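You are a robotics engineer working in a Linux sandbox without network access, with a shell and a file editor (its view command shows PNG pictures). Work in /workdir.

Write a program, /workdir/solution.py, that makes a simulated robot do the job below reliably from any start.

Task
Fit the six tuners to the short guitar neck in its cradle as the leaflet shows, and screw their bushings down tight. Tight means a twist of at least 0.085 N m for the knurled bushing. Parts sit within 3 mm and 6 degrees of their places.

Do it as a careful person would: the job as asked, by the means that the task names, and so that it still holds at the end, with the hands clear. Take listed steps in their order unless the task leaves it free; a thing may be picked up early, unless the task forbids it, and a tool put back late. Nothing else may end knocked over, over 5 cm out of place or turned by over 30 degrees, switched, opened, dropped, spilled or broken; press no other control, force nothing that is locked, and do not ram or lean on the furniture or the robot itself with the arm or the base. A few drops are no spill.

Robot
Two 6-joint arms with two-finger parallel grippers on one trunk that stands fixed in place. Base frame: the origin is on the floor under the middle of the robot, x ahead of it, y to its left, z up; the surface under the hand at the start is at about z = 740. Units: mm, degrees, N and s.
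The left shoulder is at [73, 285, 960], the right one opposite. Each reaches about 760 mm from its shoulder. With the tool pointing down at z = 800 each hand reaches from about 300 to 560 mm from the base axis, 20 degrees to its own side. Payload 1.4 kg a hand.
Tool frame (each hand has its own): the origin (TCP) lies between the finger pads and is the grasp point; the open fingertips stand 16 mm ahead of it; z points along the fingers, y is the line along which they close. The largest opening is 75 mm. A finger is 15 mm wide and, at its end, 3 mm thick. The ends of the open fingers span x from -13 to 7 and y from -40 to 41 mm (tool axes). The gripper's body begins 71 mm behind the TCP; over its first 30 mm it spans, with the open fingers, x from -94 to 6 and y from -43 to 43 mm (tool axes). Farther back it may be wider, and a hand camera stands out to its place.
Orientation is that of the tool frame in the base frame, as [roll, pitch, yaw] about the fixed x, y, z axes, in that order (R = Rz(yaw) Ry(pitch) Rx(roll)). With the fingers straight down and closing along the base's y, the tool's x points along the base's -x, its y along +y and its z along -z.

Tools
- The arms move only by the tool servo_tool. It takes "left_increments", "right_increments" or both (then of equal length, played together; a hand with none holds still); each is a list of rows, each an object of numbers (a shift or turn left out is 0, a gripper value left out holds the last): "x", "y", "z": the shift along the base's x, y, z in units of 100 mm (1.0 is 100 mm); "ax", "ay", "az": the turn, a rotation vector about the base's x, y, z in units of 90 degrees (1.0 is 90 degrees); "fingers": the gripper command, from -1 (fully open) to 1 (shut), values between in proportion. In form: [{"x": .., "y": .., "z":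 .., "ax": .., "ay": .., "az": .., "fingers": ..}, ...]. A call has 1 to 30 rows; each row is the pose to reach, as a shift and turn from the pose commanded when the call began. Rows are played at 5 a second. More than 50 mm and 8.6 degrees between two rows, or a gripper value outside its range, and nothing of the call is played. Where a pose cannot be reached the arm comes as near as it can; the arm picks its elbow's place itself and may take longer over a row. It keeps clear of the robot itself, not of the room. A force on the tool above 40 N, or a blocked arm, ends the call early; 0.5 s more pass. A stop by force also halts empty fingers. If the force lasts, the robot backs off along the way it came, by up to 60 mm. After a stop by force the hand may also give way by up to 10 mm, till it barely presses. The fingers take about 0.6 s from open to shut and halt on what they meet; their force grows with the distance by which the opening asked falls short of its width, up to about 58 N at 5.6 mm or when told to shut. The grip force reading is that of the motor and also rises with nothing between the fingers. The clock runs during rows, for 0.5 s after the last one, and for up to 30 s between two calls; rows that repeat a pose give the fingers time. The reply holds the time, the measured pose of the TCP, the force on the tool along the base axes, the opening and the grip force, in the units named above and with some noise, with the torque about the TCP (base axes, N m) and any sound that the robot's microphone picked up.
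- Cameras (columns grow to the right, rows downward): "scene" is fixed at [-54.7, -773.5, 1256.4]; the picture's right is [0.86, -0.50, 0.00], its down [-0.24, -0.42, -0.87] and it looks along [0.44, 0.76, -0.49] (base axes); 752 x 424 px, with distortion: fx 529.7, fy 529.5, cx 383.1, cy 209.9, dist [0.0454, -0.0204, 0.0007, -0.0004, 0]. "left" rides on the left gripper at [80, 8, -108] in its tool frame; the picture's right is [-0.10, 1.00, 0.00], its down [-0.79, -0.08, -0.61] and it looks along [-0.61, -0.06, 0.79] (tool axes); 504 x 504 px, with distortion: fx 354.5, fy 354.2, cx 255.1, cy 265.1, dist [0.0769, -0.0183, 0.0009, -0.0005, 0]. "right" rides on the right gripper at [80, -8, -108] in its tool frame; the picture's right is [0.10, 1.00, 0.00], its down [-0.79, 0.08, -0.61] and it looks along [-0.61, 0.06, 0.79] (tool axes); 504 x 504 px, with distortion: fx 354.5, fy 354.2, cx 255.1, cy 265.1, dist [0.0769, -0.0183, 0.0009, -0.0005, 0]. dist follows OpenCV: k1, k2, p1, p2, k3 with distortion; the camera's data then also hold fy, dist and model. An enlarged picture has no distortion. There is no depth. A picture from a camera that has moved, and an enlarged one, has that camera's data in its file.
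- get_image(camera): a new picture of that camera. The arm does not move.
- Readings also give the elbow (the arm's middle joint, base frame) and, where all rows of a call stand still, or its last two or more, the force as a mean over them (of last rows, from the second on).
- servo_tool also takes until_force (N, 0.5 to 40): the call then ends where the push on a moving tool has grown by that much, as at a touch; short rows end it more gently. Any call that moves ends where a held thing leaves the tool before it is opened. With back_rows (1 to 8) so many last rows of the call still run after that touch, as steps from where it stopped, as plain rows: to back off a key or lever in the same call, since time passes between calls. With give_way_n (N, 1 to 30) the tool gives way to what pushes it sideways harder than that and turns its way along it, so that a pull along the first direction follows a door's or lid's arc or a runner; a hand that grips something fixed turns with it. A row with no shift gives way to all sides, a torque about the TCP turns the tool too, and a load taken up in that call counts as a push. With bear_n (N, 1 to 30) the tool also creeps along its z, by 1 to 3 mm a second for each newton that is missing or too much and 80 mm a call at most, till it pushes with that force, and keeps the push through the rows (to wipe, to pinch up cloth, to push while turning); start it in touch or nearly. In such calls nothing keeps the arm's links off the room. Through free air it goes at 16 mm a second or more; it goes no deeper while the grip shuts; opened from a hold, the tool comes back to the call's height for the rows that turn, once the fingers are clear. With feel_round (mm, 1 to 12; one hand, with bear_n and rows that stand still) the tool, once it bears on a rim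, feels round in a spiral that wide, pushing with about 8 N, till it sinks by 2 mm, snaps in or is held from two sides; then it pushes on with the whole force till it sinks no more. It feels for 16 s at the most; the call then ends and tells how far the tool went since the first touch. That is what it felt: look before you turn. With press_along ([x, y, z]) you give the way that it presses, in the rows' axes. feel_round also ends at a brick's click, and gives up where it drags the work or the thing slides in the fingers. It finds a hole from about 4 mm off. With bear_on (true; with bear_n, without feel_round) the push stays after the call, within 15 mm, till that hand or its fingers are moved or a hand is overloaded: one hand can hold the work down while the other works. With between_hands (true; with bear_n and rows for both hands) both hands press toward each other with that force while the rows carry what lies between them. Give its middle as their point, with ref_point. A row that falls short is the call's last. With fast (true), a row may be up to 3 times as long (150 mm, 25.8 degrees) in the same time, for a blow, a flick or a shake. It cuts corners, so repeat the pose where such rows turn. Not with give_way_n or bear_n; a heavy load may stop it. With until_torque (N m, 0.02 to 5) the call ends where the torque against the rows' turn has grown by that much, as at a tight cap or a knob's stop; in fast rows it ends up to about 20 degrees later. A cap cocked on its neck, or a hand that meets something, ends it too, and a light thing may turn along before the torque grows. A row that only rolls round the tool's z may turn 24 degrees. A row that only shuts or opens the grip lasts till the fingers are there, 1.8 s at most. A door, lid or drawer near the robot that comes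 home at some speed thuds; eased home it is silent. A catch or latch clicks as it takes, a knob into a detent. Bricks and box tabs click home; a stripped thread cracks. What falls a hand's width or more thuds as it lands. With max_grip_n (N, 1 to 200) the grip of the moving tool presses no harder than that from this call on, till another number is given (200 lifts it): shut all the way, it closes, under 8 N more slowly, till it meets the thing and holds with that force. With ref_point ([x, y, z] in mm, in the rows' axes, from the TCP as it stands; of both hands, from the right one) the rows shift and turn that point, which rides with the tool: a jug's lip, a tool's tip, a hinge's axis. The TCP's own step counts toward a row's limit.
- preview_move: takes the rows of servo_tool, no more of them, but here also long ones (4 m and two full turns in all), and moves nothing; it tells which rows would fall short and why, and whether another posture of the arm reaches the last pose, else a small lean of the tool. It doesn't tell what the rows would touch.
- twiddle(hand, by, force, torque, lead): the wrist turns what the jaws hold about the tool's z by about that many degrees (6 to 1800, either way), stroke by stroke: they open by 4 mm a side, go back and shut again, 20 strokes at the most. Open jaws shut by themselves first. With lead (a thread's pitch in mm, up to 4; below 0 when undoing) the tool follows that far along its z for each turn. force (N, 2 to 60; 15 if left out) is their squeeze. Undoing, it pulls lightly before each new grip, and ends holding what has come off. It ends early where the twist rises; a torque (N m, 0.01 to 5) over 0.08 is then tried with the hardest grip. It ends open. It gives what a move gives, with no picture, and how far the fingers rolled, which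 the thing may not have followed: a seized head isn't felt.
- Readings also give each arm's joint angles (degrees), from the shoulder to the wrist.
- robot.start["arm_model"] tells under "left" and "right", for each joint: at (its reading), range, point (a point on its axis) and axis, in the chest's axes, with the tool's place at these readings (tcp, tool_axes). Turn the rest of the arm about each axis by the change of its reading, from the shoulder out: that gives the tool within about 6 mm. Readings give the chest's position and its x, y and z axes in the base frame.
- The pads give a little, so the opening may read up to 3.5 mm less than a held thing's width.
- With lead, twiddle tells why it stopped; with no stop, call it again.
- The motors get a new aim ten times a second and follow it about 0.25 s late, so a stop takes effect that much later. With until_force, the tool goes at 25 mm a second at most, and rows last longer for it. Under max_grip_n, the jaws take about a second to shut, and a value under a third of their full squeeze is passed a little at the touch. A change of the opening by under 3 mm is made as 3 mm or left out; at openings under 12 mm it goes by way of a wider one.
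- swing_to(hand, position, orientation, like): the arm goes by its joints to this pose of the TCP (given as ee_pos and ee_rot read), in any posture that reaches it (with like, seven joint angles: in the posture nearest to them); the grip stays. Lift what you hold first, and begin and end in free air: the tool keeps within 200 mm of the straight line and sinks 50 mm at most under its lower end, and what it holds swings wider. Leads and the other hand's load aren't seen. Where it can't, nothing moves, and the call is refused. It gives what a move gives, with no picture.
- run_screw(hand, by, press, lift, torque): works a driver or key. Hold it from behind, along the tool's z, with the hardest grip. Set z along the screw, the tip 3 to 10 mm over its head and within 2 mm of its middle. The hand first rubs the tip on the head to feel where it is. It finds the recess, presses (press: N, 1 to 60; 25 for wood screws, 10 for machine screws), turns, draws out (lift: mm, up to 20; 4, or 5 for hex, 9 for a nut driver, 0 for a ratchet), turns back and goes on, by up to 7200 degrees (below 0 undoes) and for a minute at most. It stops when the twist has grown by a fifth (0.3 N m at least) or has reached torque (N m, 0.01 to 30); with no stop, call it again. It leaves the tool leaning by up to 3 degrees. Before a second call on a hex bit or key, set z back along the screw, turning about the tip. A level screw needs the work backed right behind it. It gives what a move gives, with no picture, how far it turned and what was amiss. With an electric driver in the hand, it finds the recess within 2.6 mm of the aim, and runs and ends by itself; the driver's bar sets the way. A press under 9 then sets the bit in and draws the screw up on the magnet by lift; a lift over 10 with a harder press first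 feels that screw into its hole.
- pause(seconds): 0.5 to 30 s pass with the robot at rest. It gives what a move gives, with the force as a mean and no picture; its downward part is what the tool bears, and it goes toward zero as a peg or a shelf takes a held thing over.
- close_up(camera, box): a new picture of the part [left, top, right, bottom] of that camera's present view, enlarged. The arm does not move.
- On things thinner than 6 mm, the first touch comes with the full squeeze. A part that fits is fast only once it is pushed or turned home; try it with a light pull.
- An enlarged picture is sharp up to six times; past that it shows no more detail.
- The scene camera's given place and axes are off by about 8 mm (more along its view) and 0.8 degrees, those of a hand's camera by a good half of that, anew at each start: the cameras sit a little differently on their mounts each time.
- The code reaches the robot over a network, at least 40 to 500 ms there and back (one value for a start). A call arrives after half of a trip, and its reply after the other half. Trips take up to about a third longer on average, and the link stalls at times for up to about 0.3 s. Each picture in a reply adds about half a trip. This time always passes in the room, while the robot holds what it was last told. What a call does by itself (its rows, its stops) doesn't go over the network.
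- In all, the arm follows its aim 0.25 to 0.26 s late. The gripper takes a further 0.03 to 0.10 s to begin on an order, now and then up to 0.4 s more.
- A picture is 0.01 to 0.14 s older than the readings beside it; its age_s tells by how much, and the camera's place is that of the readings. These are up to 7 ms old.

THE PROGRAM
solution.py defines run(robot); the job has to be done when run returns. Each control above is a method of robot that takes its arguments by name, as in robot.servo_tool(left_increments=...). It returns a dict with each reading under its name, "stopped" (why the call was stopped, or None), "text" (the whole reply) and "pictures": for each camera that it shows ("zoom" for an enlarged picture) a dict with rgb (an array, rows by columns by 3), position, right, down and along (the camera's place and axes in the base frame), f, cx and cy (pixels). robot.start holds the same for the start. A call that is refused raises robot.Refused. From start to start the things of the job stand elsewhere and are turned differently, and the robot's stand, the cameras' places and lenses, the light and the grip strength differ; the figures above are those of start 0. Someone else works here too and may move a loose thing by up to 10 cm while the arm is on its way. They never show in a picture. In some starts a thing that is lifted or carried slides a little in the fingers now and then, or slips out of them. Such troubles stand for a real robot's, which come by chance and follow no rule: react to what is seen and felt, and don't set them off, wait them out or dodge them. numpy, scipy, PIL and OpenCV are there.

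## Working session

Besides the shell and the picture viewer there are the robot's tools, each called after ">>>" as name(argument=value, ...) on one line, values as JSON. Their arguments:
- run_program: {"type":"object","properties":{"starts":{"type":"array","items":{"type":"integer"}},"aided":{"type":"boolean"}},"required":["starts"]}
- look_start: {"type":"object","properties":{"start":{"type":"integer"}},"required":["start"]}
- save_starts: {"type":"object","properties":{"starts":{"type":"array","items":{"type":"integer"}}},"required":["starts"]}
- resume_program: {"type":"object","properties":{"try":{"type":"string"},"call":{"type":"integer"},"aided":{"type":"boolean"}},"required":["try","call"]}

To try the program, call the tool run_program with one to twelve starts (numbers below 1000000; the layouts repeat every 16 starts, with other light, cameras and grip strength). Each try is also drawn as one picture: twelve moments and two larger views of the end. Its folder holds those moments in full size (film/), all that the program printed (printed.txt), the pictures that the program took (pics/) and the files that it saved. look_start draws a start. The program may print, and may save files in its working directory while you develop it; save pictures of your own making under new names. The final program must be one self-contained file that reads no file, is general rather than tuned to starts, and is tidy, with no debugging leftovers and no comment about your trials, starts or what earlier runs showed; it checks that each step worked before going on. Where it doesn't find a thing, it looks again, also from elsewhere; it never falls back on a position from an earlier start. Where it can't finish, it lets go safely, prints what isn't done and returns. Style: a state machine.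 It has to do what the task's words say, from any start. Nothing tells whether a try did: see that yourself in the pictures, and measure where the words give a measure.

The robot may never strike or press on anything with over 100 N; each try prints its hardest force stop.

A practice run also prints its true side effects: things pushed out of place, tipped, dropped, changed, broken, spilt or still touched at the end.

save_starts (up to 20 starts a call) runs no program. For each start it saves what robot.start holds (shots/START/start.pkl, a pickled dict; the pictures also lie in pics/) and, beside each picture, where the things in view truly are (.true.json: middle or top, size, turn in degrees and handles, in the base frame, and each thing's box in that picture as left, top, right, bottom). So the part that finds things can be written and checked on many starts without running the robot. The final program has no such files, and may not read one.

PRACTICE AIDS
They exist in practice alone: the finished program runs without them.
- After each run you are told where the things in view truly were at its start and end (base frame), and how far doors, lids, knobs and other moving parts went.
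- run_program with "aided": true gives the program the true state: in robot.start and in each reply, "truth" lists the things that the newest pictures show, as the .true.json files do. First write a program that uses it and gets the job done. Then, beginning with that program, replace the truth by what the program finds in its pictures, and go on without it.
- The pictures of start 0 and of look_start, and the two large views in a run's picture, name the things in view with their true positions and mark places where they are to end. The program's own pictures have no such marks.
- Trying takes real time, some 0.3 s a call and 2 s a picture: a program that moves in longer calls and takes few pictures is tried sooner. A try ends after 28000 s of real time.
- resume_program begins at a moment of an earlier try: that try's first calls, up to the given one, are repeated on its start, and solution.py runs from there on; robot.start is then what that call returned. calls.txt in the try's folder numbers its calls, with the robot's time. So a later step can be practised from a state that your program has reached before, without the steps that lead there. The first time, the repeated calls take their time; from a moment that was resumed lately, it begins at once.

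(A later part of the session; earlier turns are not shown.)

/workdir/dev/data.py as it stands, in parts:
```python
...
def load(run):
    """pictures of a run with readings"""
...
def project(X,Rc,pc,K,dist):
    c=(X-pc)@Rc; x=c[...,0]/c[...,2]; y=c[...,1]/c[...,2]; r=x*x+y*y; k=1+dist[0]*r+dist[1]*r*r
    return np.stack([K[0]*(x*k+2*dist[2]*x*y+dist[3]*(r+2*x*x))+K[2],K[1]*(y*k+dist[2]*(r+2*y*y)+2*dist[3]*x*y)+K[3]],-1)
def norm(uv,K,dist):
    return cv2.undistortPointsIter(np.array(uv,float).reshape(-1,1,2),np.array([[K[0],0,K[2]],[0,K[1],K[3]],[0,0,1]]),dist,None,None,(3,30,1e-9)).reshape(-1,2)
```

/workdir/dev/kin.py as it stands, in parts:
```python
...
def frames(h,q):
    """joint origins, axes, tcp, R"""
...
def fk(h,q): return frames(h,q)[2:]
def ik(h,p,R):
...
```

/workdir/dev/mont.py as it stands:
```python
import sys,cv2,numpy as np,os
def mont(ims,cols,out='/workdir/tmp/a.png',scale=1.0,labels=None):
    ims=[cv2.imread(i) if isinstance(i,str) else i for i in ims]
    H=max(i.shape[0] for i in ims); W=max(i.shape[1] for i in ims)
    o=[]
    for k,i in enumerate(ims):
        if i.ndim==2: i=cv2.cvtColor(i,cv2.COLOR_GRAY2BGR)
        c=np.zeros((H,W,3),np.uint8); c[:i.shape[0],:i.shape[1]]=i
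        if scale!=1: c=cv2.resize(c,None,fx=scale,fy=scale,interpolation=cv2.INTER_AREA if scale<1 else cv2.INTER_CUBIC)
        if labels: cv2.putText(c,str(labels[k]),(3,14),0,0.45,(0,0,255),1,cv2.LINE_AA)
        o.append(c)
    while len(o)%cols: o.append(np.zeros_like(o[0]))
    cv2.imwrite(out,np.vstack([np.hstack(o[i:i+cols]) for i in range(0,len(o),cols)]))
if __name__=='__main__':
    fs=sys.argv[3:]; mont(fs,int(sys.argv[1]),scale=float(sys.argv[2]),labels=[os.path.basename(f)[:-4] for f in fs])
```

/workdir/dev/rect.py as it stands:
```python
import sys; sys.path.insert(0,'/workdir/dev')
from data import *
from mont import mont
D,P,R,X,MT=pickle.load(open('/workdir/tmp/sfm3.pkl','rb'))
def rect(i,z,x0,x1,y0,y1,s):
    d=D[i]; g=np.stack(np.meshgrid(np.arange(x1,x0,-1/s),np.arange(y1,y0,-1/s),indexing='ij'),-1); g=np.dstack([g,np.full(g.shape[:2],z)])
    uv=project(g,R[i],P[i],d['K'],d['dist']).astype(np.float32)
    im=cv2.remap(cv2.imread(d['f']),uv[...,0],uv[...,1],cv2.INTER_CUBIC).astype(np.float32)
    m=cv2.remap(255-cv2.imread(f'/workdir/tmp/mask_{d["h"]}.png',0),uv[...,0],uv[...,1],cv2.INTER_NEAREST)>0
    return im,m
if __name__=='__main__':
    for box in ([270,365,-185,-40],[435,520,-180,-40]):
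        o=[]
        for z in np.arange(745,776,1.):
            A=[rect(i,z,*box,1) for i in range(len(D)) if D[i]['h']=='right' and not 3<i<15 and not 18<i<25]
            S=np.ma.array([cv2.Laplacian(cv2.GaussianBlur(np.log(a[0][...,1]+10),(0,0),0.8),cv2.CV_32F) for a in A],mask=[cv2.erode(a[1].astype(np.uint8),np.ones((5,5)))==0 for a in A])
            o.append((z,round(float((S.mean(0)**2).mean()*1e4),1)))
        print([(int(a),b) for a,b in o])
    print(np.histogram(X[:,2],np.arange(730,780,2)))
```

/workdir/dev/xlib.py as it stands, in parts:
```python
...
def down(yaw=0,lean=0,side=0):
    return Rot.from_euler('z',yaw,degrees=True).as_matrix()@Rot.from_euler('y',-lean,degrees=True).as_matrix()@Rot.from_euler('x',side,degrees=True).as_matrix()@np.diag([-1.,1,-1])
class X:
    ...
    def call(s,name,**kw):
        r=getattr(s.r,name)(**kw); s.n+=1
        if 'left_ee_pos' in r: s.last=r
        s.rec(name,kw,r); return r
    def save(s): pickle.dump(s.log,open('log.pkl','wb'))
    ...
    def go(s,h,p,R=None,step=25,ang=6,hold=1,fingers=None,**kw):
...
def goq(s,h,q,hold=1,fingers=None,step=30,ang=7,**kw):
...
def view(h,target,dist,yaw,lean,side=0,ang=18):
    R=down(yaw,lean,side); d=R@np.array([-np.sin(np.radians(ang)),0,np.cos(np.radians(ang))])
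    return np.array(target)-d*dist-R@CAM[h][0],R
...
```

View /workdir/tmp/b.png

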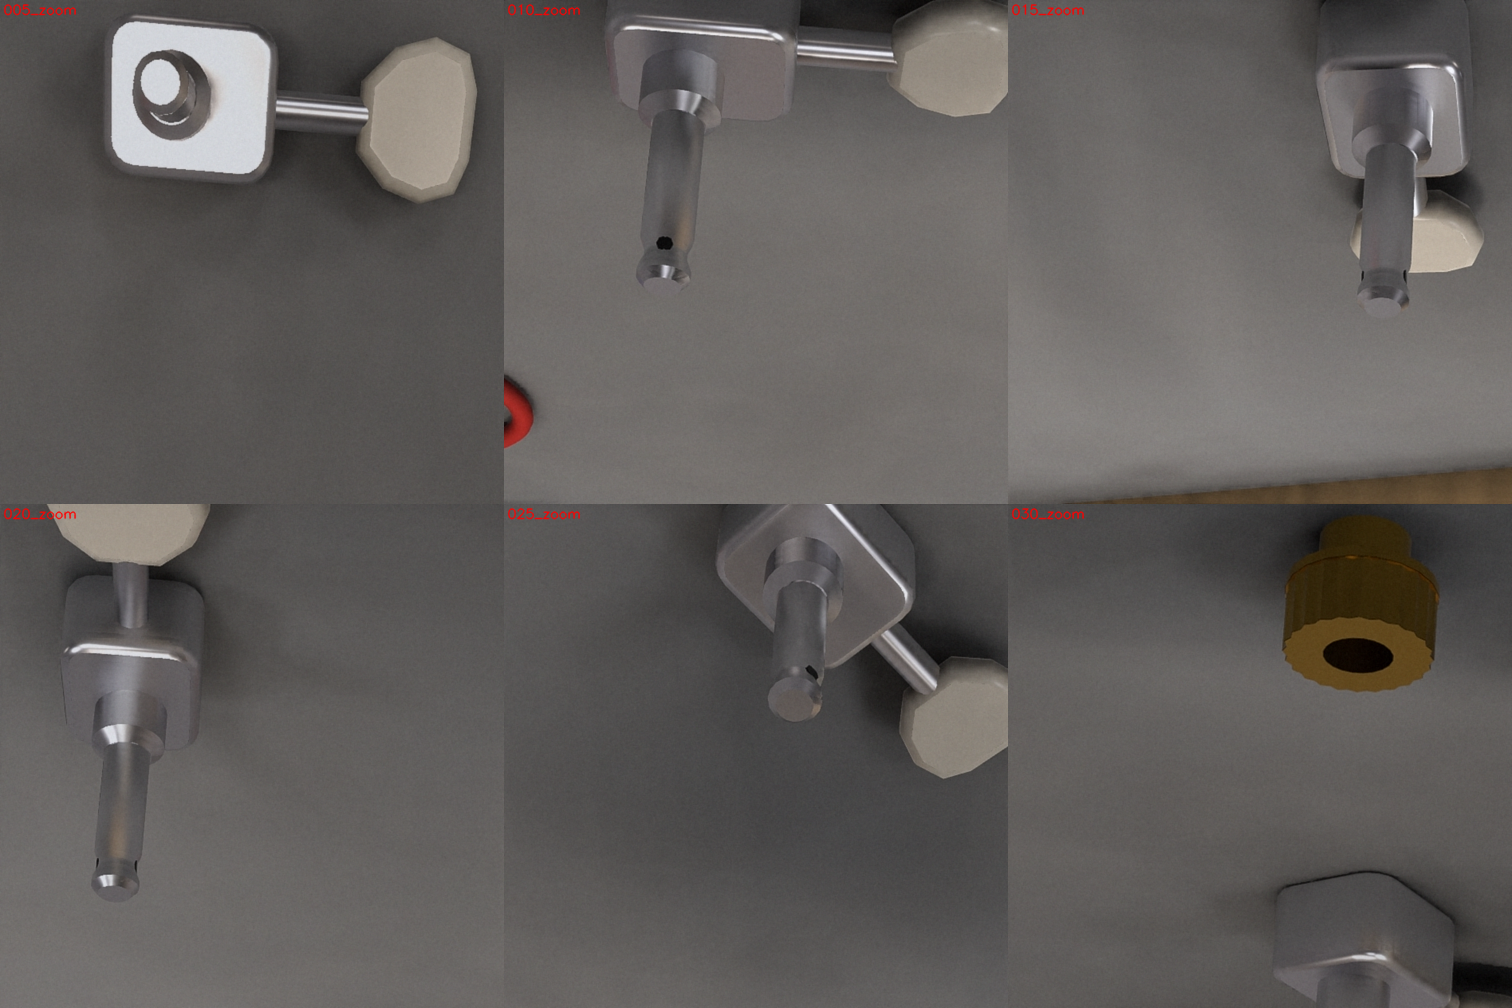

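View /workdir/tmp/a.png

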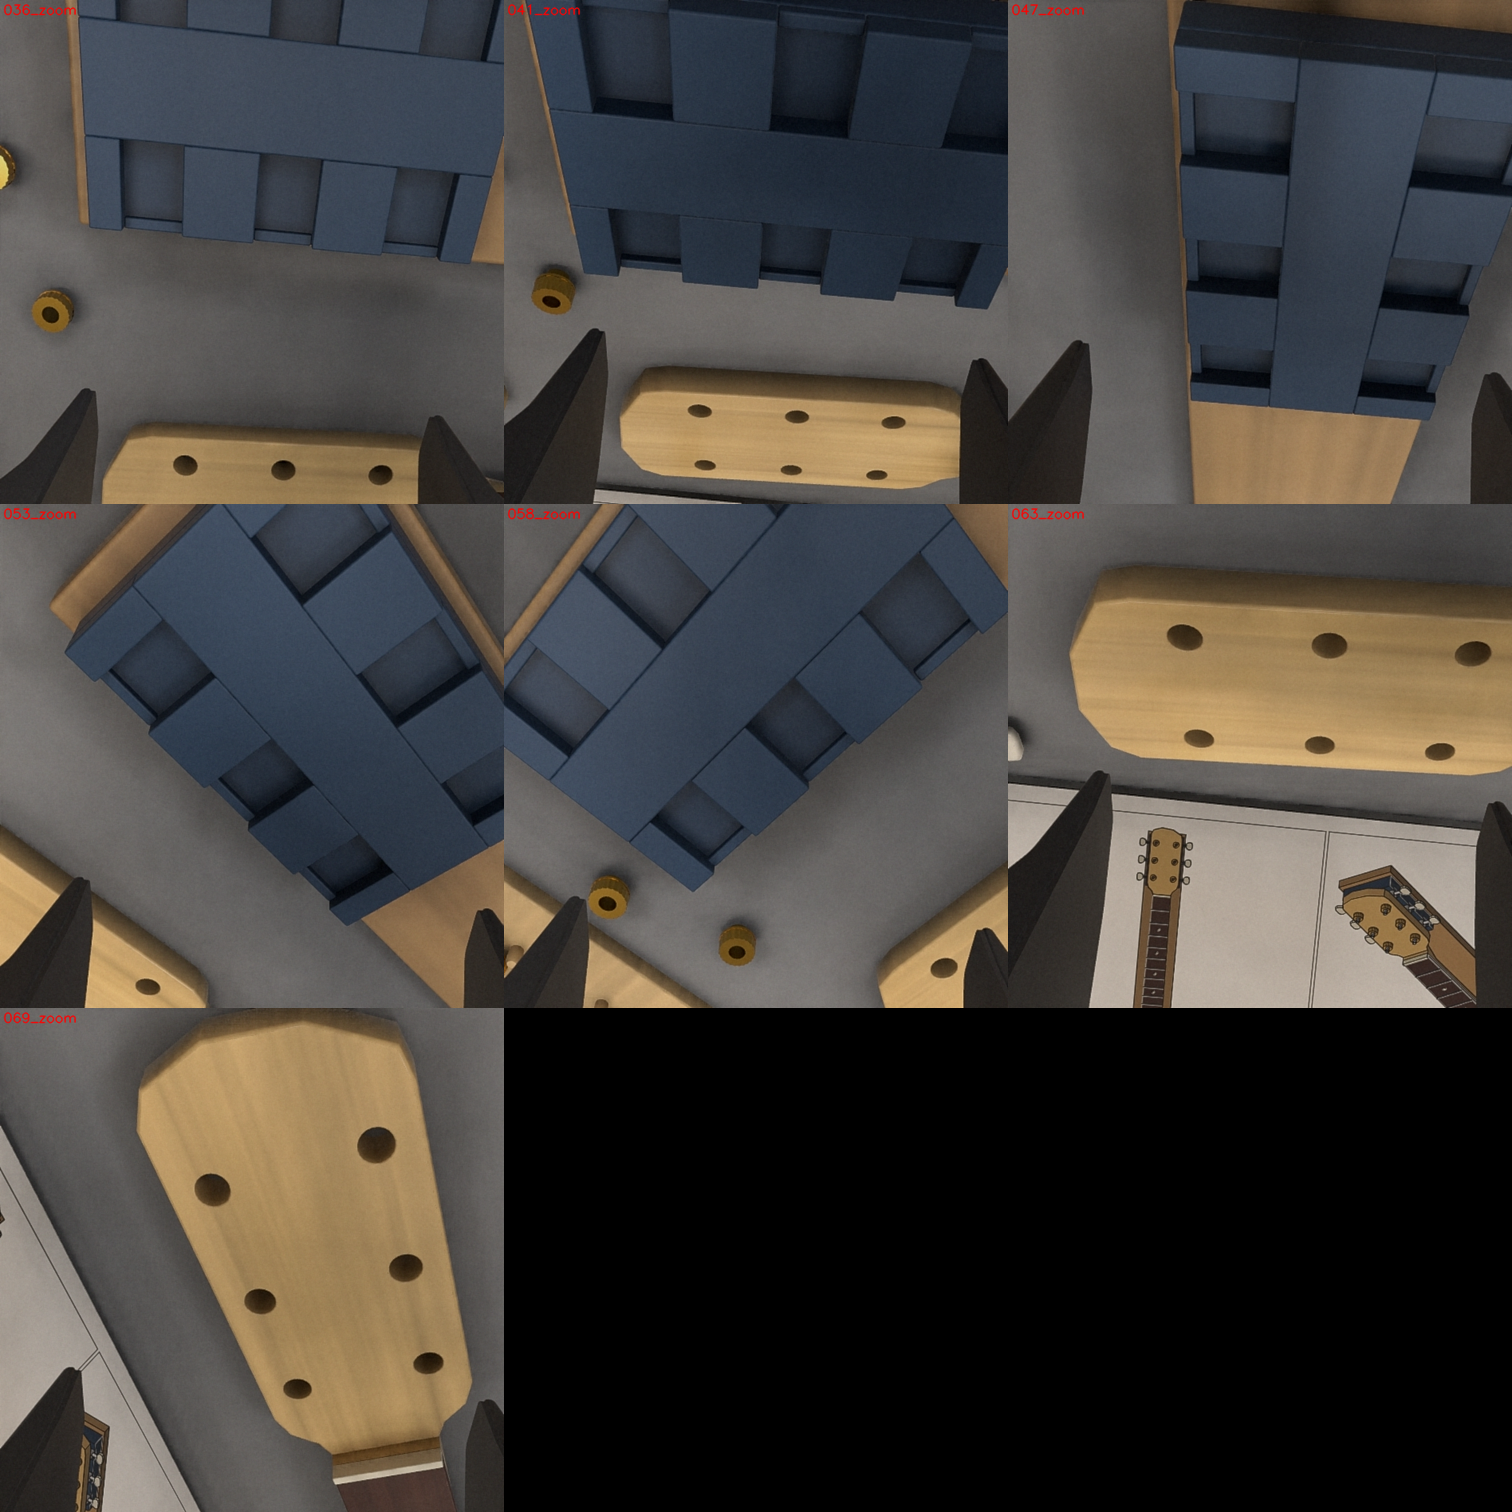

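```bash
cd /workdir; python3 dev/mont.py 3 1 $(ls runs/006_start0/pics/*zoom.png | tail -n 6)
```

```text
(no output)
```

View /workdir/tmp/a.png

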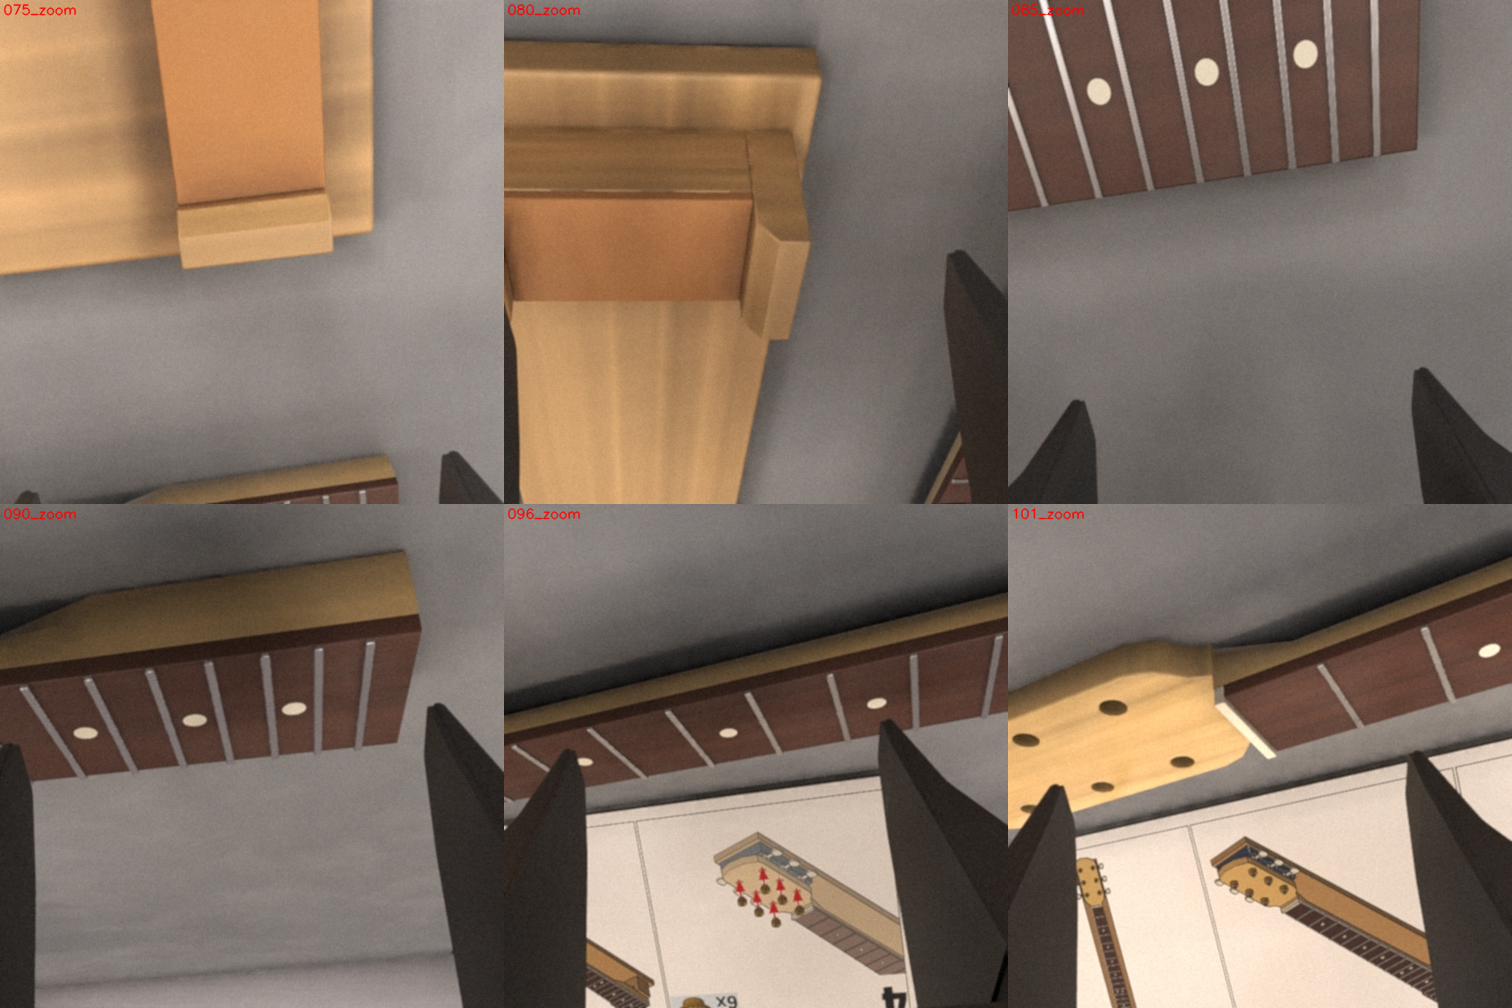

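```bash
cd /workdir; cat > dev/rect2.py <<'EOF'
from rect import *
o=[]
idx=[i for i in range(len(D)) if D[i]['h']=='right' and not 3<i<15 and not 18<i<25]
for z in (757,776):
    A=[rect(i,z,230,540,-220,0,2.5) for i in idx]
    S=np.ma.array([a[0] for a in A],mask=[np.dstack([~a[1]]*3) for a in A])
    im=np.clip(np.ma.median(S,0).filled(0)*1.3,0,255).astype(np.uint8)
    for x in range(240,540,20): cv2.putText(im,str(x),(0,int((540-x)*2.5)),0,0.4,(0,0,255)); cv2.line(im,(0,int((540-x)*2.5)),(40,int((540-x)*2.5)),(0,0,255))
    for y in range(-200,0,20): cv2.putText(im,str(y),(int(-y*2.5),12),0,0.4,(0,0,255)); cv2.line(im,(int(-y*2.5),0),(int(-y*2.5),30),(0,0,255))
    o.append(im)
mont(o,2)
EOF
cd dev; python3 rect2.py
```

```text
(no output)
```

View /workdir/tmp/a.png

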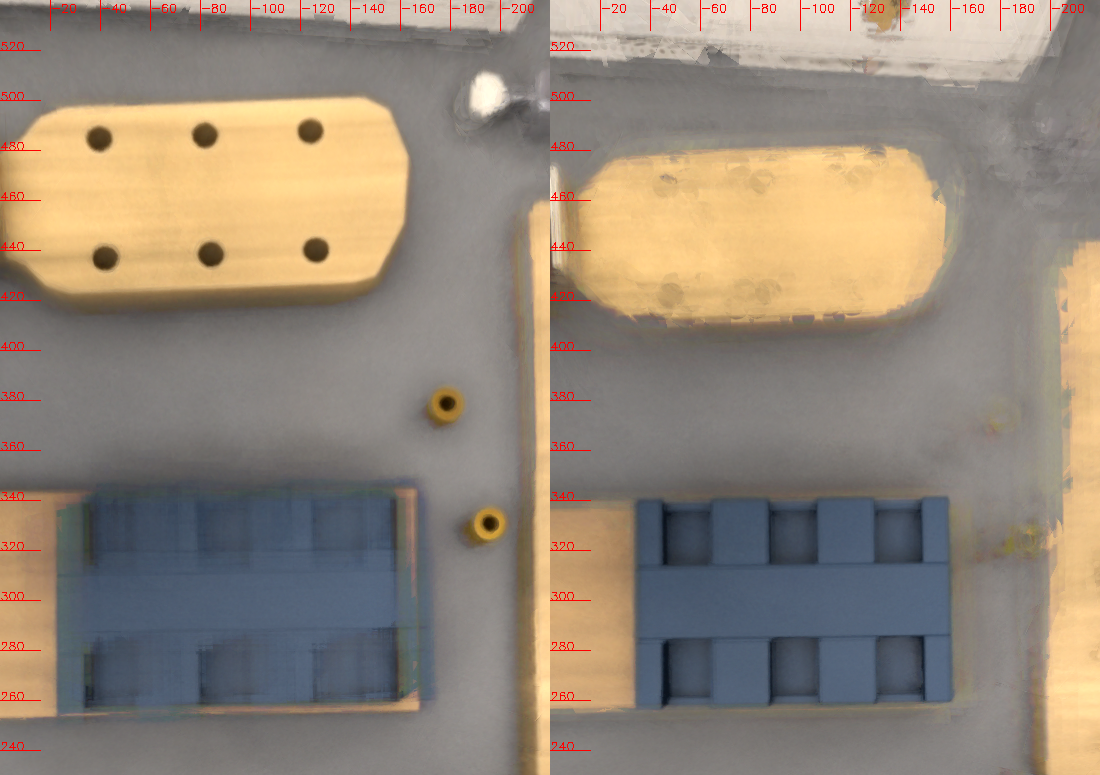

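```bash
cd /workdir; cat > dev/edge.py <<'EOF'
from data import *
from scipy.optimize import least_squares
def seg(a,b,step=3,end=1.0):
    a=np.array(a,float);b=np.array(b,float);L=np.linalg.norm(b-a); n=max(1,int(round((L-2*end)/step))); t=(end+(np.arange(n)+.5)*(L-2*end)/n)/L
    return a+t[:,None]*(b-a),np.tile((b-a)/L,(n,1))
def hidden(X,eye,boxes):
    d=eye-X; d=np.where(np.abs(d)<1e-9,1e-9,d); lo=(boxes[None,:,0]+0.03-X[:,None])/d[:,None]; hi=(boxes[None,:,1]-0.03-X[:,None])/d[:,None]
    a=np.minimum(lo,hi).max(2); b=np.maximum(lo,hi).min(2)
    return ((a<b)&(b>0)&(a<1)).any(1)
G0=dict(hw=42,hl=63,pw=10,pitch=42,xi=14.5,xo=38.5,dep=6,lip=3,H=20)
def block(g,step=3):
    """edges: points, tangents, outward normal (bright side is -n), kind"""
    hw,hl,pw,pt,xi,xo,dep,lip,H=[g[k] for k in G0]; E=[]
    ys=[-hl,-pt-pw,-pt+pw,-pw,pw,pt-pw,pt+pw,hl]
    def add(a,b,n,kind,L):
        t=(np.arange(max(1,int(L/step)))+.5)/max(1,int(L/step)); a=np.array(a,float);b=np.array(b,float); t=(t*(L-2)+1)/L
        E.append(np.c_[a+t[:,None]*(b-a),np.tile(np.r_[(b-a)/np.linalg.norm(b-a),n,kind],(len(t),1))])
    B=[[[-xi,-hl,-H],[xi,hl,0]],[[-hw,-hl,-H],[hw,hl,-dep]]]
    for s in(-1,1):
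        add([-hw,s*hl,0],[hw,s*hl,0],[0,s,0],0,84); add([-hw,s*hl,-H],[hw,s*hl,-H],[0,s,0],3,84); add([s*hw,-hl,-H],[s*hw,hl,-H],[s,0,0],3,126)
        for i in range(7):
            a,b=ys[i],ys[i+1]; L=[11,20,22,20,22,20,11][i]
            if i%2==0:
                add([s*hw,a,0],[s*hw,b,0],[s,0,0],0,L); B.append([[min(s*xi,s*hw)-.1*(s>0),a,-H],[max(s*xi,s*hw)+.1*(s<0),b,0]])
            else:
                add([s*xi,a,0],[s*xi,b,0],[s,0,0],1,L); add([s*xi,a,0],[s*hw,a,0],[0,1,0],1,27); add([s*xi,b,0],[s*hw,b,0],[0,-1,0],1,27)
                add([s*hw,a,-lip],[s*hw,b,-lip],[s,0,0],0,L); add([s*xo,a,-lip],[s*xo,b,-lip],[-s,0,0],1,L)
                add([s*xi,a,-dep],[s*xi,b,-dep],[s,0,0],2,L); add([s*xi,a,-dep],[s*xo,a,-dep],[0,1,0],2,24); add([s*xi,b,-dep],[s*xo,b,-dep],[0,-1,0],2,24)
                B.append([[min(s*xo,s*hw),a-.1,-H],[max(s*xo,s*hw),b+.1,-lip]])
    return np.vstack(E),np.array(B)
def prep(d):
    if 'im' not in d:
        im=cv2.imread(d['f'])[...,::-1].astype(np.float32); d['im']=cv2.GaussianBlur(np.sqrt(im),(0,0),0.6)
        m=cv2.imread(f'/workdir/tmp/mask_{d["h"]}.png',0)
        if 'zoom' in d['name']:
            g=np.stack(np.meshgrid(np.arange(504),np.arange(504)),-1); X=np.dstack([(g-d['K'][2:])/d['K'][:2],np.ones((504,504))])
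            uv=project(X,np.eye(3),np.zeros(3),np.array([354.5,354.2,255.1,265.1]),[0.0769,-0.0183,0.0009,-0.0005]).astype(np.float32); m=cv2.remap(m,uv[...,0],uv[...,1],0)
        d['mask']=m>0
def search(d,uv,n,reach,w):
    """w: per-sample channel weights (signed edge) ; returns offset, strength"""
    t=np.arange(-reach-1,reach+1.01,0.5); tg=n[:,::-1]*[1,-1]; prof=0
    for k in(-1.5,0,1.5):
        m=(uv[:,None]+t[None,:,None]*n[:,None]+k*tg[:,None]).astype(np.float32); prof=prof+cv2.remap(d['im'],m[...,0],m[...,1],cv2.INTER_LINEAR,borderMode=cv2.BORDER_REPLICATE)/3
    g=prof[:,2:]-prof[:,:-2]; t=t[1:-1]
    g=np.where(np.abs(w).sum(1)[:,None]>0,np.einsum('ntc,nc->nt',g,w),np.linalg.norm(g,axis=2))
    pk=(g[:,1:-1]>=g[:,:-2])&(g[:,1:-1]>=g[:,2:]); sc=np.where(pk,g[:,1:-1]*np.exp(-.5*(t[1:-1]/reach)**2),-1); i=sc.argmax(1)+1; r=np.arange(len(i))
    a,b,c=g[r,i-1],g[r,i],g[r,i+1]
    return t[i]+0.25*(a-c)/np.minimum(a-2*b+c,-1e-6),np.where(sc.max(1)>0,b,0)
def block_obs(d,pc,Rc,g,reach,outline=False):
    prep(d); E,B=block(g); X,T,N,kind=E[:,:3],E[:,3:6],E[:,6:9],E[:,9]
    pr=lambda X:project(X,Rc,pc,d['K'],d['dist'])
    uv=pr(X); t=pr(X+T*.5)-uv; n=t[:,::-1]*[1,-1]/np.linalg.norm(t,axis=1)[:,None]; n*=np.sign(((pr(X+N*.5)-uv)*n).sum(1))[:,None]
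    e=pc-X; facing=(e*N).sum(1)/np.linalg.norm(e,axis=1); px=d['K'][0]/np.linalg.norm(e,axis=1)
    ok=~hidden(X,pc,B)&(uv>4).all(1)&(uv<499).all(1)&(((X-pc)@Rc)[:,2]>20); i=np.clip(uv,0,503).astype(int); ok&=~d['mask'][i[:,1],i[:,0]]
    w=np.zeros((len(X),3)); lum=np.ones(3)/3**.5; chroma=np.array([1,0,-1])/2**.5
    sil=(kind==0)&(facing<=0)|(kind==3)&(facing>0); w[sil]=chroma if outline else lum
    wall=(kind<=1)&(facing*px*np.where(X[:,2]<-1,2.5,5)>2.5); w[wall]=-lum
    foot=(kind==2)&(facing*px*5>2.5); w[foot]=lum
    drop=(kind==1)&(facing<-0.02); w[drop]=-lum
    ok&=sil if outline else (sil|wall|foot|drop); idx=np.where(ok)[0]
    off,st=search(d,uv[idx],n[idx],reach,w[idx]); k=st>0.15
    return idx[k],uv[idx][k]+off[k,None]*n[idx][k],n[idx][k],st[k],(sil+2*wall+3*foot+4*drop)[idx][k]
def pnp(d,pc,Rc,g,reaches=(25,12,6,3,2,2)):
    X=block(g)[0][:,:3]
    for reach in reaches:
        idx,uv,n,st,kd=block_obs(d,pc,Rc,g,reach,reach>5); w=np.minimum(st,0.8)/0.8
        def pose(x):
            Q=Rot.from_rotvec(x[3:],degrees=True).as_matrix(); return Q@pc+x[:3],Q@Rc
        f=lambda x:np.r_[w*((project(X[idx],*pose(x)[::-1],d['K'],d['dist'])-uv)*n).sum(1),x*[.02,.02,.05,.2,.2,.2]*reach/3]
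        s=least_squares(f,np.zeros(6),loss='cauchy',f_scale=reach/6); pc,Rc=pose(s.x)
    return pc,Rc,np.median(np.abs(s.fun[:-6]/w)),len(idx)
EOF
cat > dev/e1.py <<'EOF'
from edge import *
np.set_printoptions(precision=2,suppress=True,linewidth=170)
D,P,R,X,MT=pickle.load(open('/workdir/tmp/sfm3.pkl','rb'))
S=[]
for i,d in enumerate(D):
    if 3<i<15 or 18<i<25: continue
    d['P']=P[i]-[299,-97,776]; d['RR']=R[i]; S.append(d)
D6=[d for d in load('/workdir/runs/006_start0') if 31<int(d['name'][:3])<60]
for d in D6:
    h=d['h']; Rt=Rot.from_matrix(d['Rc']@MT[h][1].T).as_matrix(); d['qp']=ik(h,d['pc']-Rt@MT[h][0],Rt); p,Rt=fk(h,d['qp']+[0.85,1,1.1,1.9,-0.83,1.05]); d['P']=p+Rt@(MT[h][0]+[0,0,-7])-[299,-97,776]; d['RR']=Rt@MT[h][1]; S.append(d)
g=dict(G0)
for rnd in range(3):
    for d in S:
        d['P'],d['RR'],d['med'],d['n']=pnp(d,d['P'],d['RR'],g,(25,12,6,3,2,2) if rnd==0 else (3,2))
    U=[d for d in S if d['med']<.5 and d['n']>150]; O=[block_obs(d,d['P'],d['RR'],g,2.5) for d in U]; keys=[k for k in G0 if k!='pitch']
    def f(x):
        gg=dict(g); gg.update(zip(keys,x[:len(keys)])); X=block(gg)[0][:,:3]; r=[]
        for d,o,y in zip(U,O,x[len(keys):].reshape(-1,6)):
            Q=Rot.from_rotvec(y[3:],degrees=True).as_matrix(); r.append(np.minimum(o[3],.8)/.8*((project(X[o[0]],Q@d['RR'],Q@d['P']+y[:3],d['K'],d['dist'])-o[1])*o[2]).sum(1))
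        return np.concatenate(r)
    s=least_squares(f,np.r_[[g[k] for k in keys],np.zeros(6*len(U))],loss='cauchy',f_scale=.4,max_nfev=10); g.update(zip(keys,s.x)); print({k:round(float(v),2) for k,v in g.items()},len(U),np.median(np.abs(s.fun)))
    kd=np.concatenate([o[4] for o in O]); print([(k,np.sum(kd==k),np.median(s.fun[kd==k]).round(2),np.median(np.abs(s.fun[kd==k])).round(2)) for k in (1,2,3,4)])
for d in S:
    d['P'],d['RR'],d['med'],d['n']=pnp(d,d['P'],d['RR'],g,(3,2)); h=d['h']
    Rt=d['RR']@MT[h][1].T; pt=d['P']+[317,-107,772]-Rt@MT[h][0]; p,R=fk(h,d['qp'])
    print(d['name'],d['n'],round(d['med'],2),d['qp'].round(0),'dp',(pt-p).round(1),'dR',Rot.from_matrix(Rt@R.T).as_rotvec(degrees=True).round(1)); d.pop('im'); d.pop('mask')
pickle.dump((S,g,MT),open('/workdir/tmp/e1.pkl','wb'))
EOF
cd dev; time python3 e1.py
```

```text
{'hw': 41.08, 'hl': 61.96, 'pw': 9.61, 'pitch': 42.0, 'xi': 14.41, 'xo': 37.86, 'dep': 6.16, 'lip': 4.07, 'H': 17.87} 44 0.13681644663190584
[(1, np.int64(4944), np.float64(-0.02), np.float64(0.11)), (2, np.int64(1888), np.float64(-0.07), np.float64(0.15)), (3, np.int64(1263), np.float64(0.02), np.float64(0.14)), (4, np.int64(3056), np.float64(0.04), np.float64(0.18))]
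{'hw': 41.02, 'hl': 61.94, 'pw': 9.61, 'pitch': 42.0, 'xi': 14.42, 'xo': 37.85, 'dep': 6.17, 'lip': 4.03, 'H': 17.76} 43 0.12946572180998525
[(1, np.int64(4853), np.float64(-0.02), np.float64(0.1)), (2, np.int64(1964), np.float64(-0.07), np.float64(0.15)), (3, np.int64(1280), np.float64(0.02), np.float64(0.13)), (4, np.int64(3136), np.float64(0.04), np.float64(0.17))]
{'hw': 41.02, 'hl': 61.94, 'pw': 9.62, 'pitch': 42.0, 'xi': 14.41, 'xo': 37.83, 'dep': 6.21, 'lip': 4.05, 'H': 17.76} 44 0.13001130801068644
[(1, np.int64(4944), np.float64(-0.02), np.float64(0.1)), (2, np.int64(2061), np.float64(-0.08), np.float64(0.16)), (3, np.int64(1337), np.float64(0.02), np.float64(0.14)), (4, np.int64(3208), np.float64(0.04), np.float64(0.17))]
004_right 295 0.1 [ 52.  35.  74.  85.  26. 102.] dp [ 1.  -7.3  0.2] dR [-2.3  1.1 -0.8]
006_right 180 0.11 [ 23.  48.  65.  76. -12.   0.] dp [-0.1 -9.6  7. ] dR [-1.5  2.5 -1.5]
009_right 274 0.14 [42. 42. 65. 85. 15. 63.] dp [ 1.8 -8.4  2.2] dR [-1.7  2.  -1.2]
012_right 271 0.14 [43. 42. 65. 85. 15. 64.] dp [ 1.6 -8.5  2.4] dR [-1.7  2.  -1.2]
052_right 248 0.1 [ 39.  27. 103.  50.   1. -18.] dp [ -0.5 -14.4   3.5] dR [-2.3  2.9 -1. ]
054_right 197 0.12 [44. 35. 79. 70. 16. 22.] dp [  2.5 -12.3   3.3] dR [-1.5  2.8 -1.1]
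056_right 203 0.1 [27. 29. 93. 63. -9. 20.] dp [ 1.3 -9.6  5. ] dR [-1.6  2.7 -1.3]
059_right 330 0.13 [ 35.  22. 108.  43.  -7. -37.] dp [ -0.8 -16.6   1.4] dR [-1.9  3.2 -1.2]
081_right 373 0.12 [ 45. -18. 148.  19.   6. -20.] dp [ -2.  -18.1  -5.6] dR [-2.2  2.9 -0.4]
084_right 194 0.11 [27. 47. 67. 75. -8. -4.] dp [  0.5 -10.3   6.3] dR [-1.5  2.1 -1.2]
086_right 209 0.2 [ 24.  39.  65.  80. -12. -18.] dp [-1.3 -8.8  5. ] dR [-1.5  2.7 -1.2]
088_right 216 0.12 [ 35.  30.  84.  65.  -4. -33.] dp [ -2.1 -13.2   3.4] dR [-2.   2.8 -1.2]
091_right 136 0.1 [26. 55. 58. 80.  1. 51.] dp [ 0.8 -7.4  6.7] dR [-0.4  1.9 -1.1]
093_right 227 0.09 [ 38.  20.  93.  63.   2. -15.] dp [ -0.7 -13.2   3. ] dR [-2.4  3.1 -1.2]
096_right 233 0.13 [33. 34. 91. 61.  7. 55.] dp [-0.4 -7.8  4.2] dR [-1.2  2.2 -0.9]
098_right 339 0.13 [ 20.  10. 114.  46. -17. -43.] dp [ -3.5 -12.2   1.9] dR [-0.9  3.5 -0.9]
101_right 189 0.12 [29. 44. 67. 83. 10. 88.] dp [ 2.3 -6.6  4.4] dR [-1.2  1.7 -1.3]
103_right 194 0.12 [ 42.   8. 110.  52.  17.  60.] dp [ -3.  -11.5  -1.3] dR [-1.6  2.2 -0.9]
105_right 183 0.12 [46. 40. 81. 67. 28. 71.] dp [ 0.8 -9.9  0.9] dR [-1.9  1.5 -1.1]
108_right 353 0.12 [ 48.  22. 108.  52.  25.  79.] dp [ -0.7 -12.2  -0.2] dR [-2.3  1.7 -0.9]
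110_right 224 0.13 [38. 25. 93. 61.  6. 19.] dp [ -0.  -10.6   3.3] dR [-1.8  2.7 -1.1]
113_right 245 0.1 [ 31.  20.  90.  70.  -8. -27.] dp [ -0.5 -10.1   4.9] dR [-2.2  2.8 -1. ]
115_right 214 0.12 [ 35.  -9. 140.  28.  13.  97.] dp [-2.1 -9.7 -3.3] dR [-1.6  2.3 -0.5]
118_right 332 0.1 [ 25.  36.  86.  61. -20. -52.] dp [  0.7 -13.    4. ] dR [-1.4  2.9 -1. ]
120_right 241 0.12 [33. 27. 86. 74.  6. 98.] dp [ 2.3 -7.8  2.6] dR [-1.3  1.9 -1.2]
123_right 282 0.09 [ 26.  25. 106.  44. -14.   1.] dp [ -2.2 -11.9   3.5] dR [-1.4  3.2 -0.9]
125_right 190 0.11 [ 23.  34.  77.  70. -14. -10.] dp [-1.9 -9.2  5.8] dR [-1.3  2.4 -1.3]
127_right 190 0.12 [30. 33. 94. 53. -0. 29.] dp [ -1.4 -10.6   3.7] dR [-1.3  2.7 -1.1]
132_left 316 0.21 [-51.  60.  35.  76.  21.  49.] dp [ 7.2 23.1 -4.2] dR [ 4.6  2.4 -1.2]
134_left 184 0.21 [-58.  66.  32.  73. -14. -41.] dp [ 8.8 24.5 -4.1] dR [ 6.4  3.8 -1.1]
136_left 317 0.2 [-52.  34.  85.  37.  10.   2.] dp [ 7.2 20.5 -8.6] dR [ 5.8  3.2 -1.4]
139_left 337 0.21 [-54.  35.  83.  39.  11.  17.] dp [ 9.7 21.9 -7. ] dR [ 5.7  2.8 -1.1]
141_left 335 0.22 [-51.  26.  99.  33.  12.  59.] dp [ 7.6 21.1 -9.2] dR [ 5.1  3.3 -1.4]
143_left 272 0.19 [-55.  50.  52.  66.   2. -13.] dp [10.5 21.4 -2.6] dR [ 5.6  3.6 -1.4]
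146_left 310 0.22 [-58.  35.  93.  25.  -4.   5.] dp [ 10.2  23.  -11.6] dR [ 6.3  3.  -1.2]
148_left 255 0.19 [-49.  49.  56.  66.   7. -42.] dp [ 8.9 17.8 -2.4] dR [ 5.4  4.3 -1.7]
150_left 278 0.18 [-57.  56.  50.  63.   0.  -6.] dp [10.2 22.2 -2.4] dR [ 5.8  3.3 -1.3]
152_left 340 0.24 [-53.  23.  94.  39.  11.  25.] dp [ 7.1 20.8 -7.1] dR [ 5.8  3.2 -1.4]
035_right 120 0.29 [28. 34. 84. 62. -1. 28.] dp [-0.7 -8.9  4.1] dR [-1.4  3.1 -0.9]
036_zoom 138 0.17 [28. 34. 84. 63. -1. 28.] dp [ -0.3 -10.8   3.8] dR [-0.6  3.3 -0.8]
040_right 294 0.11 [ 42.   8. 126.  28.  14.  40.] dp [ -3.3 -13.4  -1.7] dR [-1.7  2.2 -0.6]
041_zoom 120 0.46 [ 42.   8. 126.  28.  14.  40.] dp [-13.2 -13.3  -2.9] dR [-2.3 -3.2 -1.2]
046_right 325 0.15 [ 30.   8. 125.  33. -16. -59.] dp [ -1.3 -15.7  -0.3] dR [-1.7  3.2 -0.8]
047_zoom 303 0.24 [ 30.   8. 125.  33. -16. -59.] dp [ -1.  -15.5  -0.3] dR [-1.8  3.3 -0.7]
052_right 280 0.08 [ 37.  12. 115.  40.  -1.  -8.] dp [ -2.4 -14.5   1.1] dR [-1.8  2.9 -0.7]
053_zoom 308 0.17 [ 37.  12. 115.  40.  -1.  -8.] dp [ -2.4 -14.6   0.8] dR [-1.8  2.9 -0.8]
057_right 227 0.14 [ 31.  16. 108.  51.   5.  80.] dp [-0.9 -8.3  1.6] dR [-1.4  2.6 -0.9]
058_zoom 241 0.25 [ 31.  16. 108.  51.   5.  80.] dp [-1.  -8.8  2. ] dR [-1.1  2.7 -1. ]
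real	1m12.099s
user	1m17.110s
sys	0m1.251s
```

```bash
cd /workdir; cat > dev/e2.py <<'EOF'
from edge import *
np.set_printoptions(precision=2,suppress=True,linewidth=170)
S,g,MT=pickle.load(open('/workdir/tmp/e1.pkl','rb'))
def grav(h,q):
    Pj,A,p,R=frames(h,q)
    coms=[(1,(Pj[1]+Pj[2])/2,1.4),(2,(Pj[2]+Pj[3])/2,1.0),(3,(Pj[3]+Pj[4])/2,0.45),(4,Pj[4]+R[:,2]*20,0.4),(5,Pj[4]+R[:,2]*80,0.6)]
    return np.array([sum(np.cross(c-Pj[j],[0,0,-9.81*m])@A[j] for l,c,m in coms if l>=j)/1000 for j in range(6)])
X=block(g)[0][:,:3]
for d in S:
    d['g']=grav(d['h'],d['qp']); hs=np.vstack([d['hist'],d['qp']]); b=np.zeros(6)
    for a in np.diff(hs,axis=0): b=np.clip(b+a/0.3,-1,1)
    d['b']=b; d['o']=block_obs(d,d['P'],d['RR'],g,2); d['mv']=d['qp']-d['q']
for h in('right','left'):
  U=[d for d in S if d['h']==h and d['med']<0.26]
  def pose(d,y):
    p,R=fk(h,d['qp']+y[:6]+y[6:12]*d['g']+y[18:24]*d['b']+y[30]*d['mv']); Q=Rot.from_rotvec(y[27:30],degrees=True).as_matrix(); p=Q@(p-BASE[h])+BASE[h]+y[24:27]; R=Q@R
    return R@Rot.from_rotvec(y[15:18],degrees=True).as_matrix()@MT[h][1],p+R@(MT[h][0]+y[12:15])-[317,-107,770]
  e=1e-4
  for name,sig in [('offsets+mount',[3]*6+[e]*6+[4]*3+[.5]*3+[e]*6+[e]*6+[e]),('+base',[3]*6+[e]*6+[4]*3+[.5]*3+[e]*6+[20]*3+[e]*3+[e]),('+back',[3]*6+[e]*6+[4]*3+[.5]*3+[.2]*6+[20]*3+[e]*3+[1]),('+sag',[3]*6+[1]*6+[4]*3+[.5]*3+[.2]*6+[20]*3+[e]*3+[1]),('+tilt',[3]*6+[1]*6+[4]*3+[.5]*3+[.2]*6+[20]*3+[1,1,e]+[1])]:
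    sig=np.array(sig)
    def f(y): return np.r_[np.concatenate([((project(X[d['o'][0]],*pose(d,y*sig),d['K'],d['dist'])-d['o'][1])*d['o'][2]).sum(1) for d in U]),y*1.5]
    s=least_squares(f,np.zeros(31),loss='soft_l1',f_scale=.5); y=s.x*sig
    # error at the block centre
    E=np.array([(lambda R,p:R@(d['RR'].T@(-d['P']))+p)(*pose(d,y)) for d in U])
    print(h,name,'med px',np.median(np.abs(s.fun)).round(2),'rms mm',np.sqrt((E**2).mean(0)))
    if name in('+sag','+tilt'): print(y[:30].reshape(-1,6),y[30])
EOF
cd dev; time python3 e2.py
```

```text
right offsets+mount med px 1.32 rms mm [0.94 1.44 0.91]
right +base med px 0.77 rms mm [0.79 0.65 0.58]
right +back med px 0.56 rms mm [0.62 0.41 0.54]
right +sag med px 0.48 rms mm [0.51 0.37 0.44]
[[-0.25 -0.99  0.92  3.48 -0.5   0.65]
 [-0.    0.1  -0.23  1.46  1.6   0.  ]
 [ 2.89 -0.16 -1.08 -0.28 -0.1   0.02]
 [-0.04 -0.03  0.08 -0.02 -0.01 -0.01]
 [13.85 -4.29 -3.71 -0.   -0.   -0.  ]] -0.8428279549516481
right +tilt med px 0.39 rms mm [0.48 0.35 0.36]
[[-0.27 -0.4   0.46  3.28 -0.65  0.73]
 [-0.    0.08 -0.12  1.2   1.54 -0.  ]
 [ 3.06 -0.62 -1.67 -0.42 -0.16  0.03]
 [-0.05 -0.04  0.06 -0.05 -0.03 -0.02]
 [11.63 -3.15 -3.99 -0.48 -0.85  0.  ]] -0.6388476768012282
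left offsets+mount med px 1.29 rms mm [1.21 0.82 1.9 ]
left +base med px 0.7 rms mm [0.86 0.64 0.7 ]
left +back med px 0.35 rms mm [0.36 0.38 0.72]
left +sag med px 0.3 rms mm [0.24 0.41 0.6 ]
[[ 0.41 -1.04  0.72  6.29  0.53  1.91]
 [ 0.    0.08 -0.31  2.24  3.93 -0.  ]
 [-1.04 -3.21  5.2  -0.63  0.24  0.07]
 [-0.13 -0.19 -0.25 -0.22 -0.02 -0.09]
 [21.47  1.46 -5.88  0.    0.    0.  ]] -0.30111971514427605
left +tilt med px 0.27 rms mm [0.14 0.34 0.54]
[[ 0.48 -5.56  0.98  6.57  0.4   1.99]
 [ 0.    0.12 -0.28  2.02  2.84 -0.  ]
 [ 0.16 -3.36  5.13 -0.62  0.04  0.07]
 [-0.14 -0.16 -0.24 -0.22  0.01  0.02]
 [22.74 -1.71 -4.98  2.98  2.27 -0.  ]] -0.4623268749522886
real	0m36.548s
user	0m50.327s
sys	0m0.332s
```

```bash
cd /workdir
cat > solution.py <<'EOF'
import sys,os,time
sys.path.insert(0,'/workdir/dev')
from xlib import *
def run(robot):
    x=X(robot); h='right'
    x.go('left',[300,330,1000],down(0))
    q=ik(h,*view(h,[317,-100,770],215,30,0,0,21))
    x.goq(h,q,hold=0)
    for i in range(8): x.call('pause',seconds=0.5); print(x.last['clock'],(ik(h,*x.pose(h))-q).round(2))
    for j in range(6):
        for a in [0.4,0.8,1.2,1.6,2.0,1.8,1.6,1.4,1.2,1.0,0.6,0.2,-0.2,-0.6,-0.4,-0.2,0,0.2,0.6]:
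            d=np.zeros(6); d[j]=a*(0.5 if j==0 else 1.5 if j>2 else 1)
            x.goq(h,q+d,hold=3); x.call('get_image',camera=h)
    for lean in [-5,-10,-14,-10,-5,-2,0,2,5,10,20,30,20,10,5,2,0,-2]:
        x.goq(h,ik(h,*view(h,[317,-100,770],215,30,lean,0,21)),hold=4); x.call('get_image',camera=h)
    for side in [0,3,6,12,24,12,6,3,0,-3,-6,-12,-24,-12,-6,-3,0]:
        x.goq(h,ik(h,*view(h,[317,-100,770],215,30,0,side,21)),hold=4); x.call('get_image',camera=h)
    x.save()
EOF
```

```text
(no output)
```

>>> run_program(starts=[0])

```text
start 0: the program ran to its end; ended at 278 s after 308 calls; force stops 0; side effects: none; picture: runs/007_start0/film.png
truly, at the start (base frame, mm): short guitar neck middle [472.0, 124.0, 753.0], turned -88.0 degrees; sealed tuner middle [332.0, -445.0, 760.0], turned -9.0 degrees; sealed tuner middle [625.0, -275.0, 760.0], turned -54.0 degrees; sealed tuner middle [337.0, -310.0, 769.0], turned 180.0 degrees; sealed tuner middle [397.0, -320.0, 769.0], turned -163.0 degrees; sealed tuner middle [207.0, -170.0, 760.0], turned -8.0 degrees; sealed tuner middle [526.0, -226.0, 760.0], turned -2.0 degrees; knurled bushing middle [215.0, -1.0, 746.0], turned -2.0 degrees; knurled bushing middle [347.0, -204.0, 746.0], turned 155.0 degrees; knurled bushing middle [331.0, -257.0, 755.0], turned -41.0 degrees; knurled bushing middle [396.0, -188.0, 746.0], turned -160.0 degrees; knurled bushing middle [525.0, -289.0, 746.0], turned -42.0 degrees; tuner board middle [357.0, -285.0, 749.0], turned -90.0 degrees; neck cradle middle [317.0, 120.0, 765.0], turned -90.0 degrees; red patch lead middle [439.0, -567.0, 743.0]; tuner leaflet middle [663.0, -21.0, 873.0], turned -93.0 degrees
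truly, at the end (base frame, mm): short guitar neck middle [472.0, 124.0, 753.0], turned -88.0 degrees; sealed tuner middle [332.0, -445.0, 760.0], turned -9.0 degrees; sealed tuner middle [625.0, -275.0, 760.0], turned -54.0 degrees; sealed tuner middle [337.0, -310.0, 769.0], turned 180.0 degrees; sealed tuner middle [397.0, -320.0, 769.0], turned -163.0 degrees; sealed tuner middle [207.0, -170.0, 760.0], turned -8.0 degrees; sealed tuner middle [526.0, -226.0, 760.0], turned -2.0 degrees; knurled bushing middle [215.0, -1.0, 746.0], turned -2.0 degrees; knurled bushing middle [347.0, -204.0, 746.0], turned 155.0 degrees; knurled bushing middle [331.0, -257.0, 755.0], turned -41.0 degrees; knurled bushing middle [396.0, -188.0, 746.0], turned -160.0 degrees; knurled bushing middle [525.0, -289.0, 746.0], turned -42.0 degrees; tuner board middle [357.0, -285.0, 749.0], turned -90.0 degrees; neck cradle middle [317.0, 120.0, 765.0], turned -90.0 degrees; tuner leaflet middle [663.0, -21.0, 873.0], turned -93.0 degrees; carton middle [317.0, 610.0, 750.0], turned 0.0 degrees
6.9 [ 0.11 -0.22 -0.27  0.46 -0.2  -0.08]
8.0 [ 0.11 -0.22 -0.26  0.44 -0.2  -0.08]
9.2 [ 0.1  -0.23 -0.24  0.44 -0.2  -0.1 ]
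10.4 [ 0.11 -0.24 -0.2   0.41 -0.2  -0.09]
11.5 [ 0.11 -0.23 -0.19  0.39 -0.2  -0.09]
12.7 [ 0.11 -0.26 -0.14  0.37 -0.2  -0.09]
13.8 [ 0.11 -0.25 -0.13  0.35 -0.2  -0.09]
15.0 [ 0.1  -0.15 -0.24  0.46 -0.21 -0.1 ]
```

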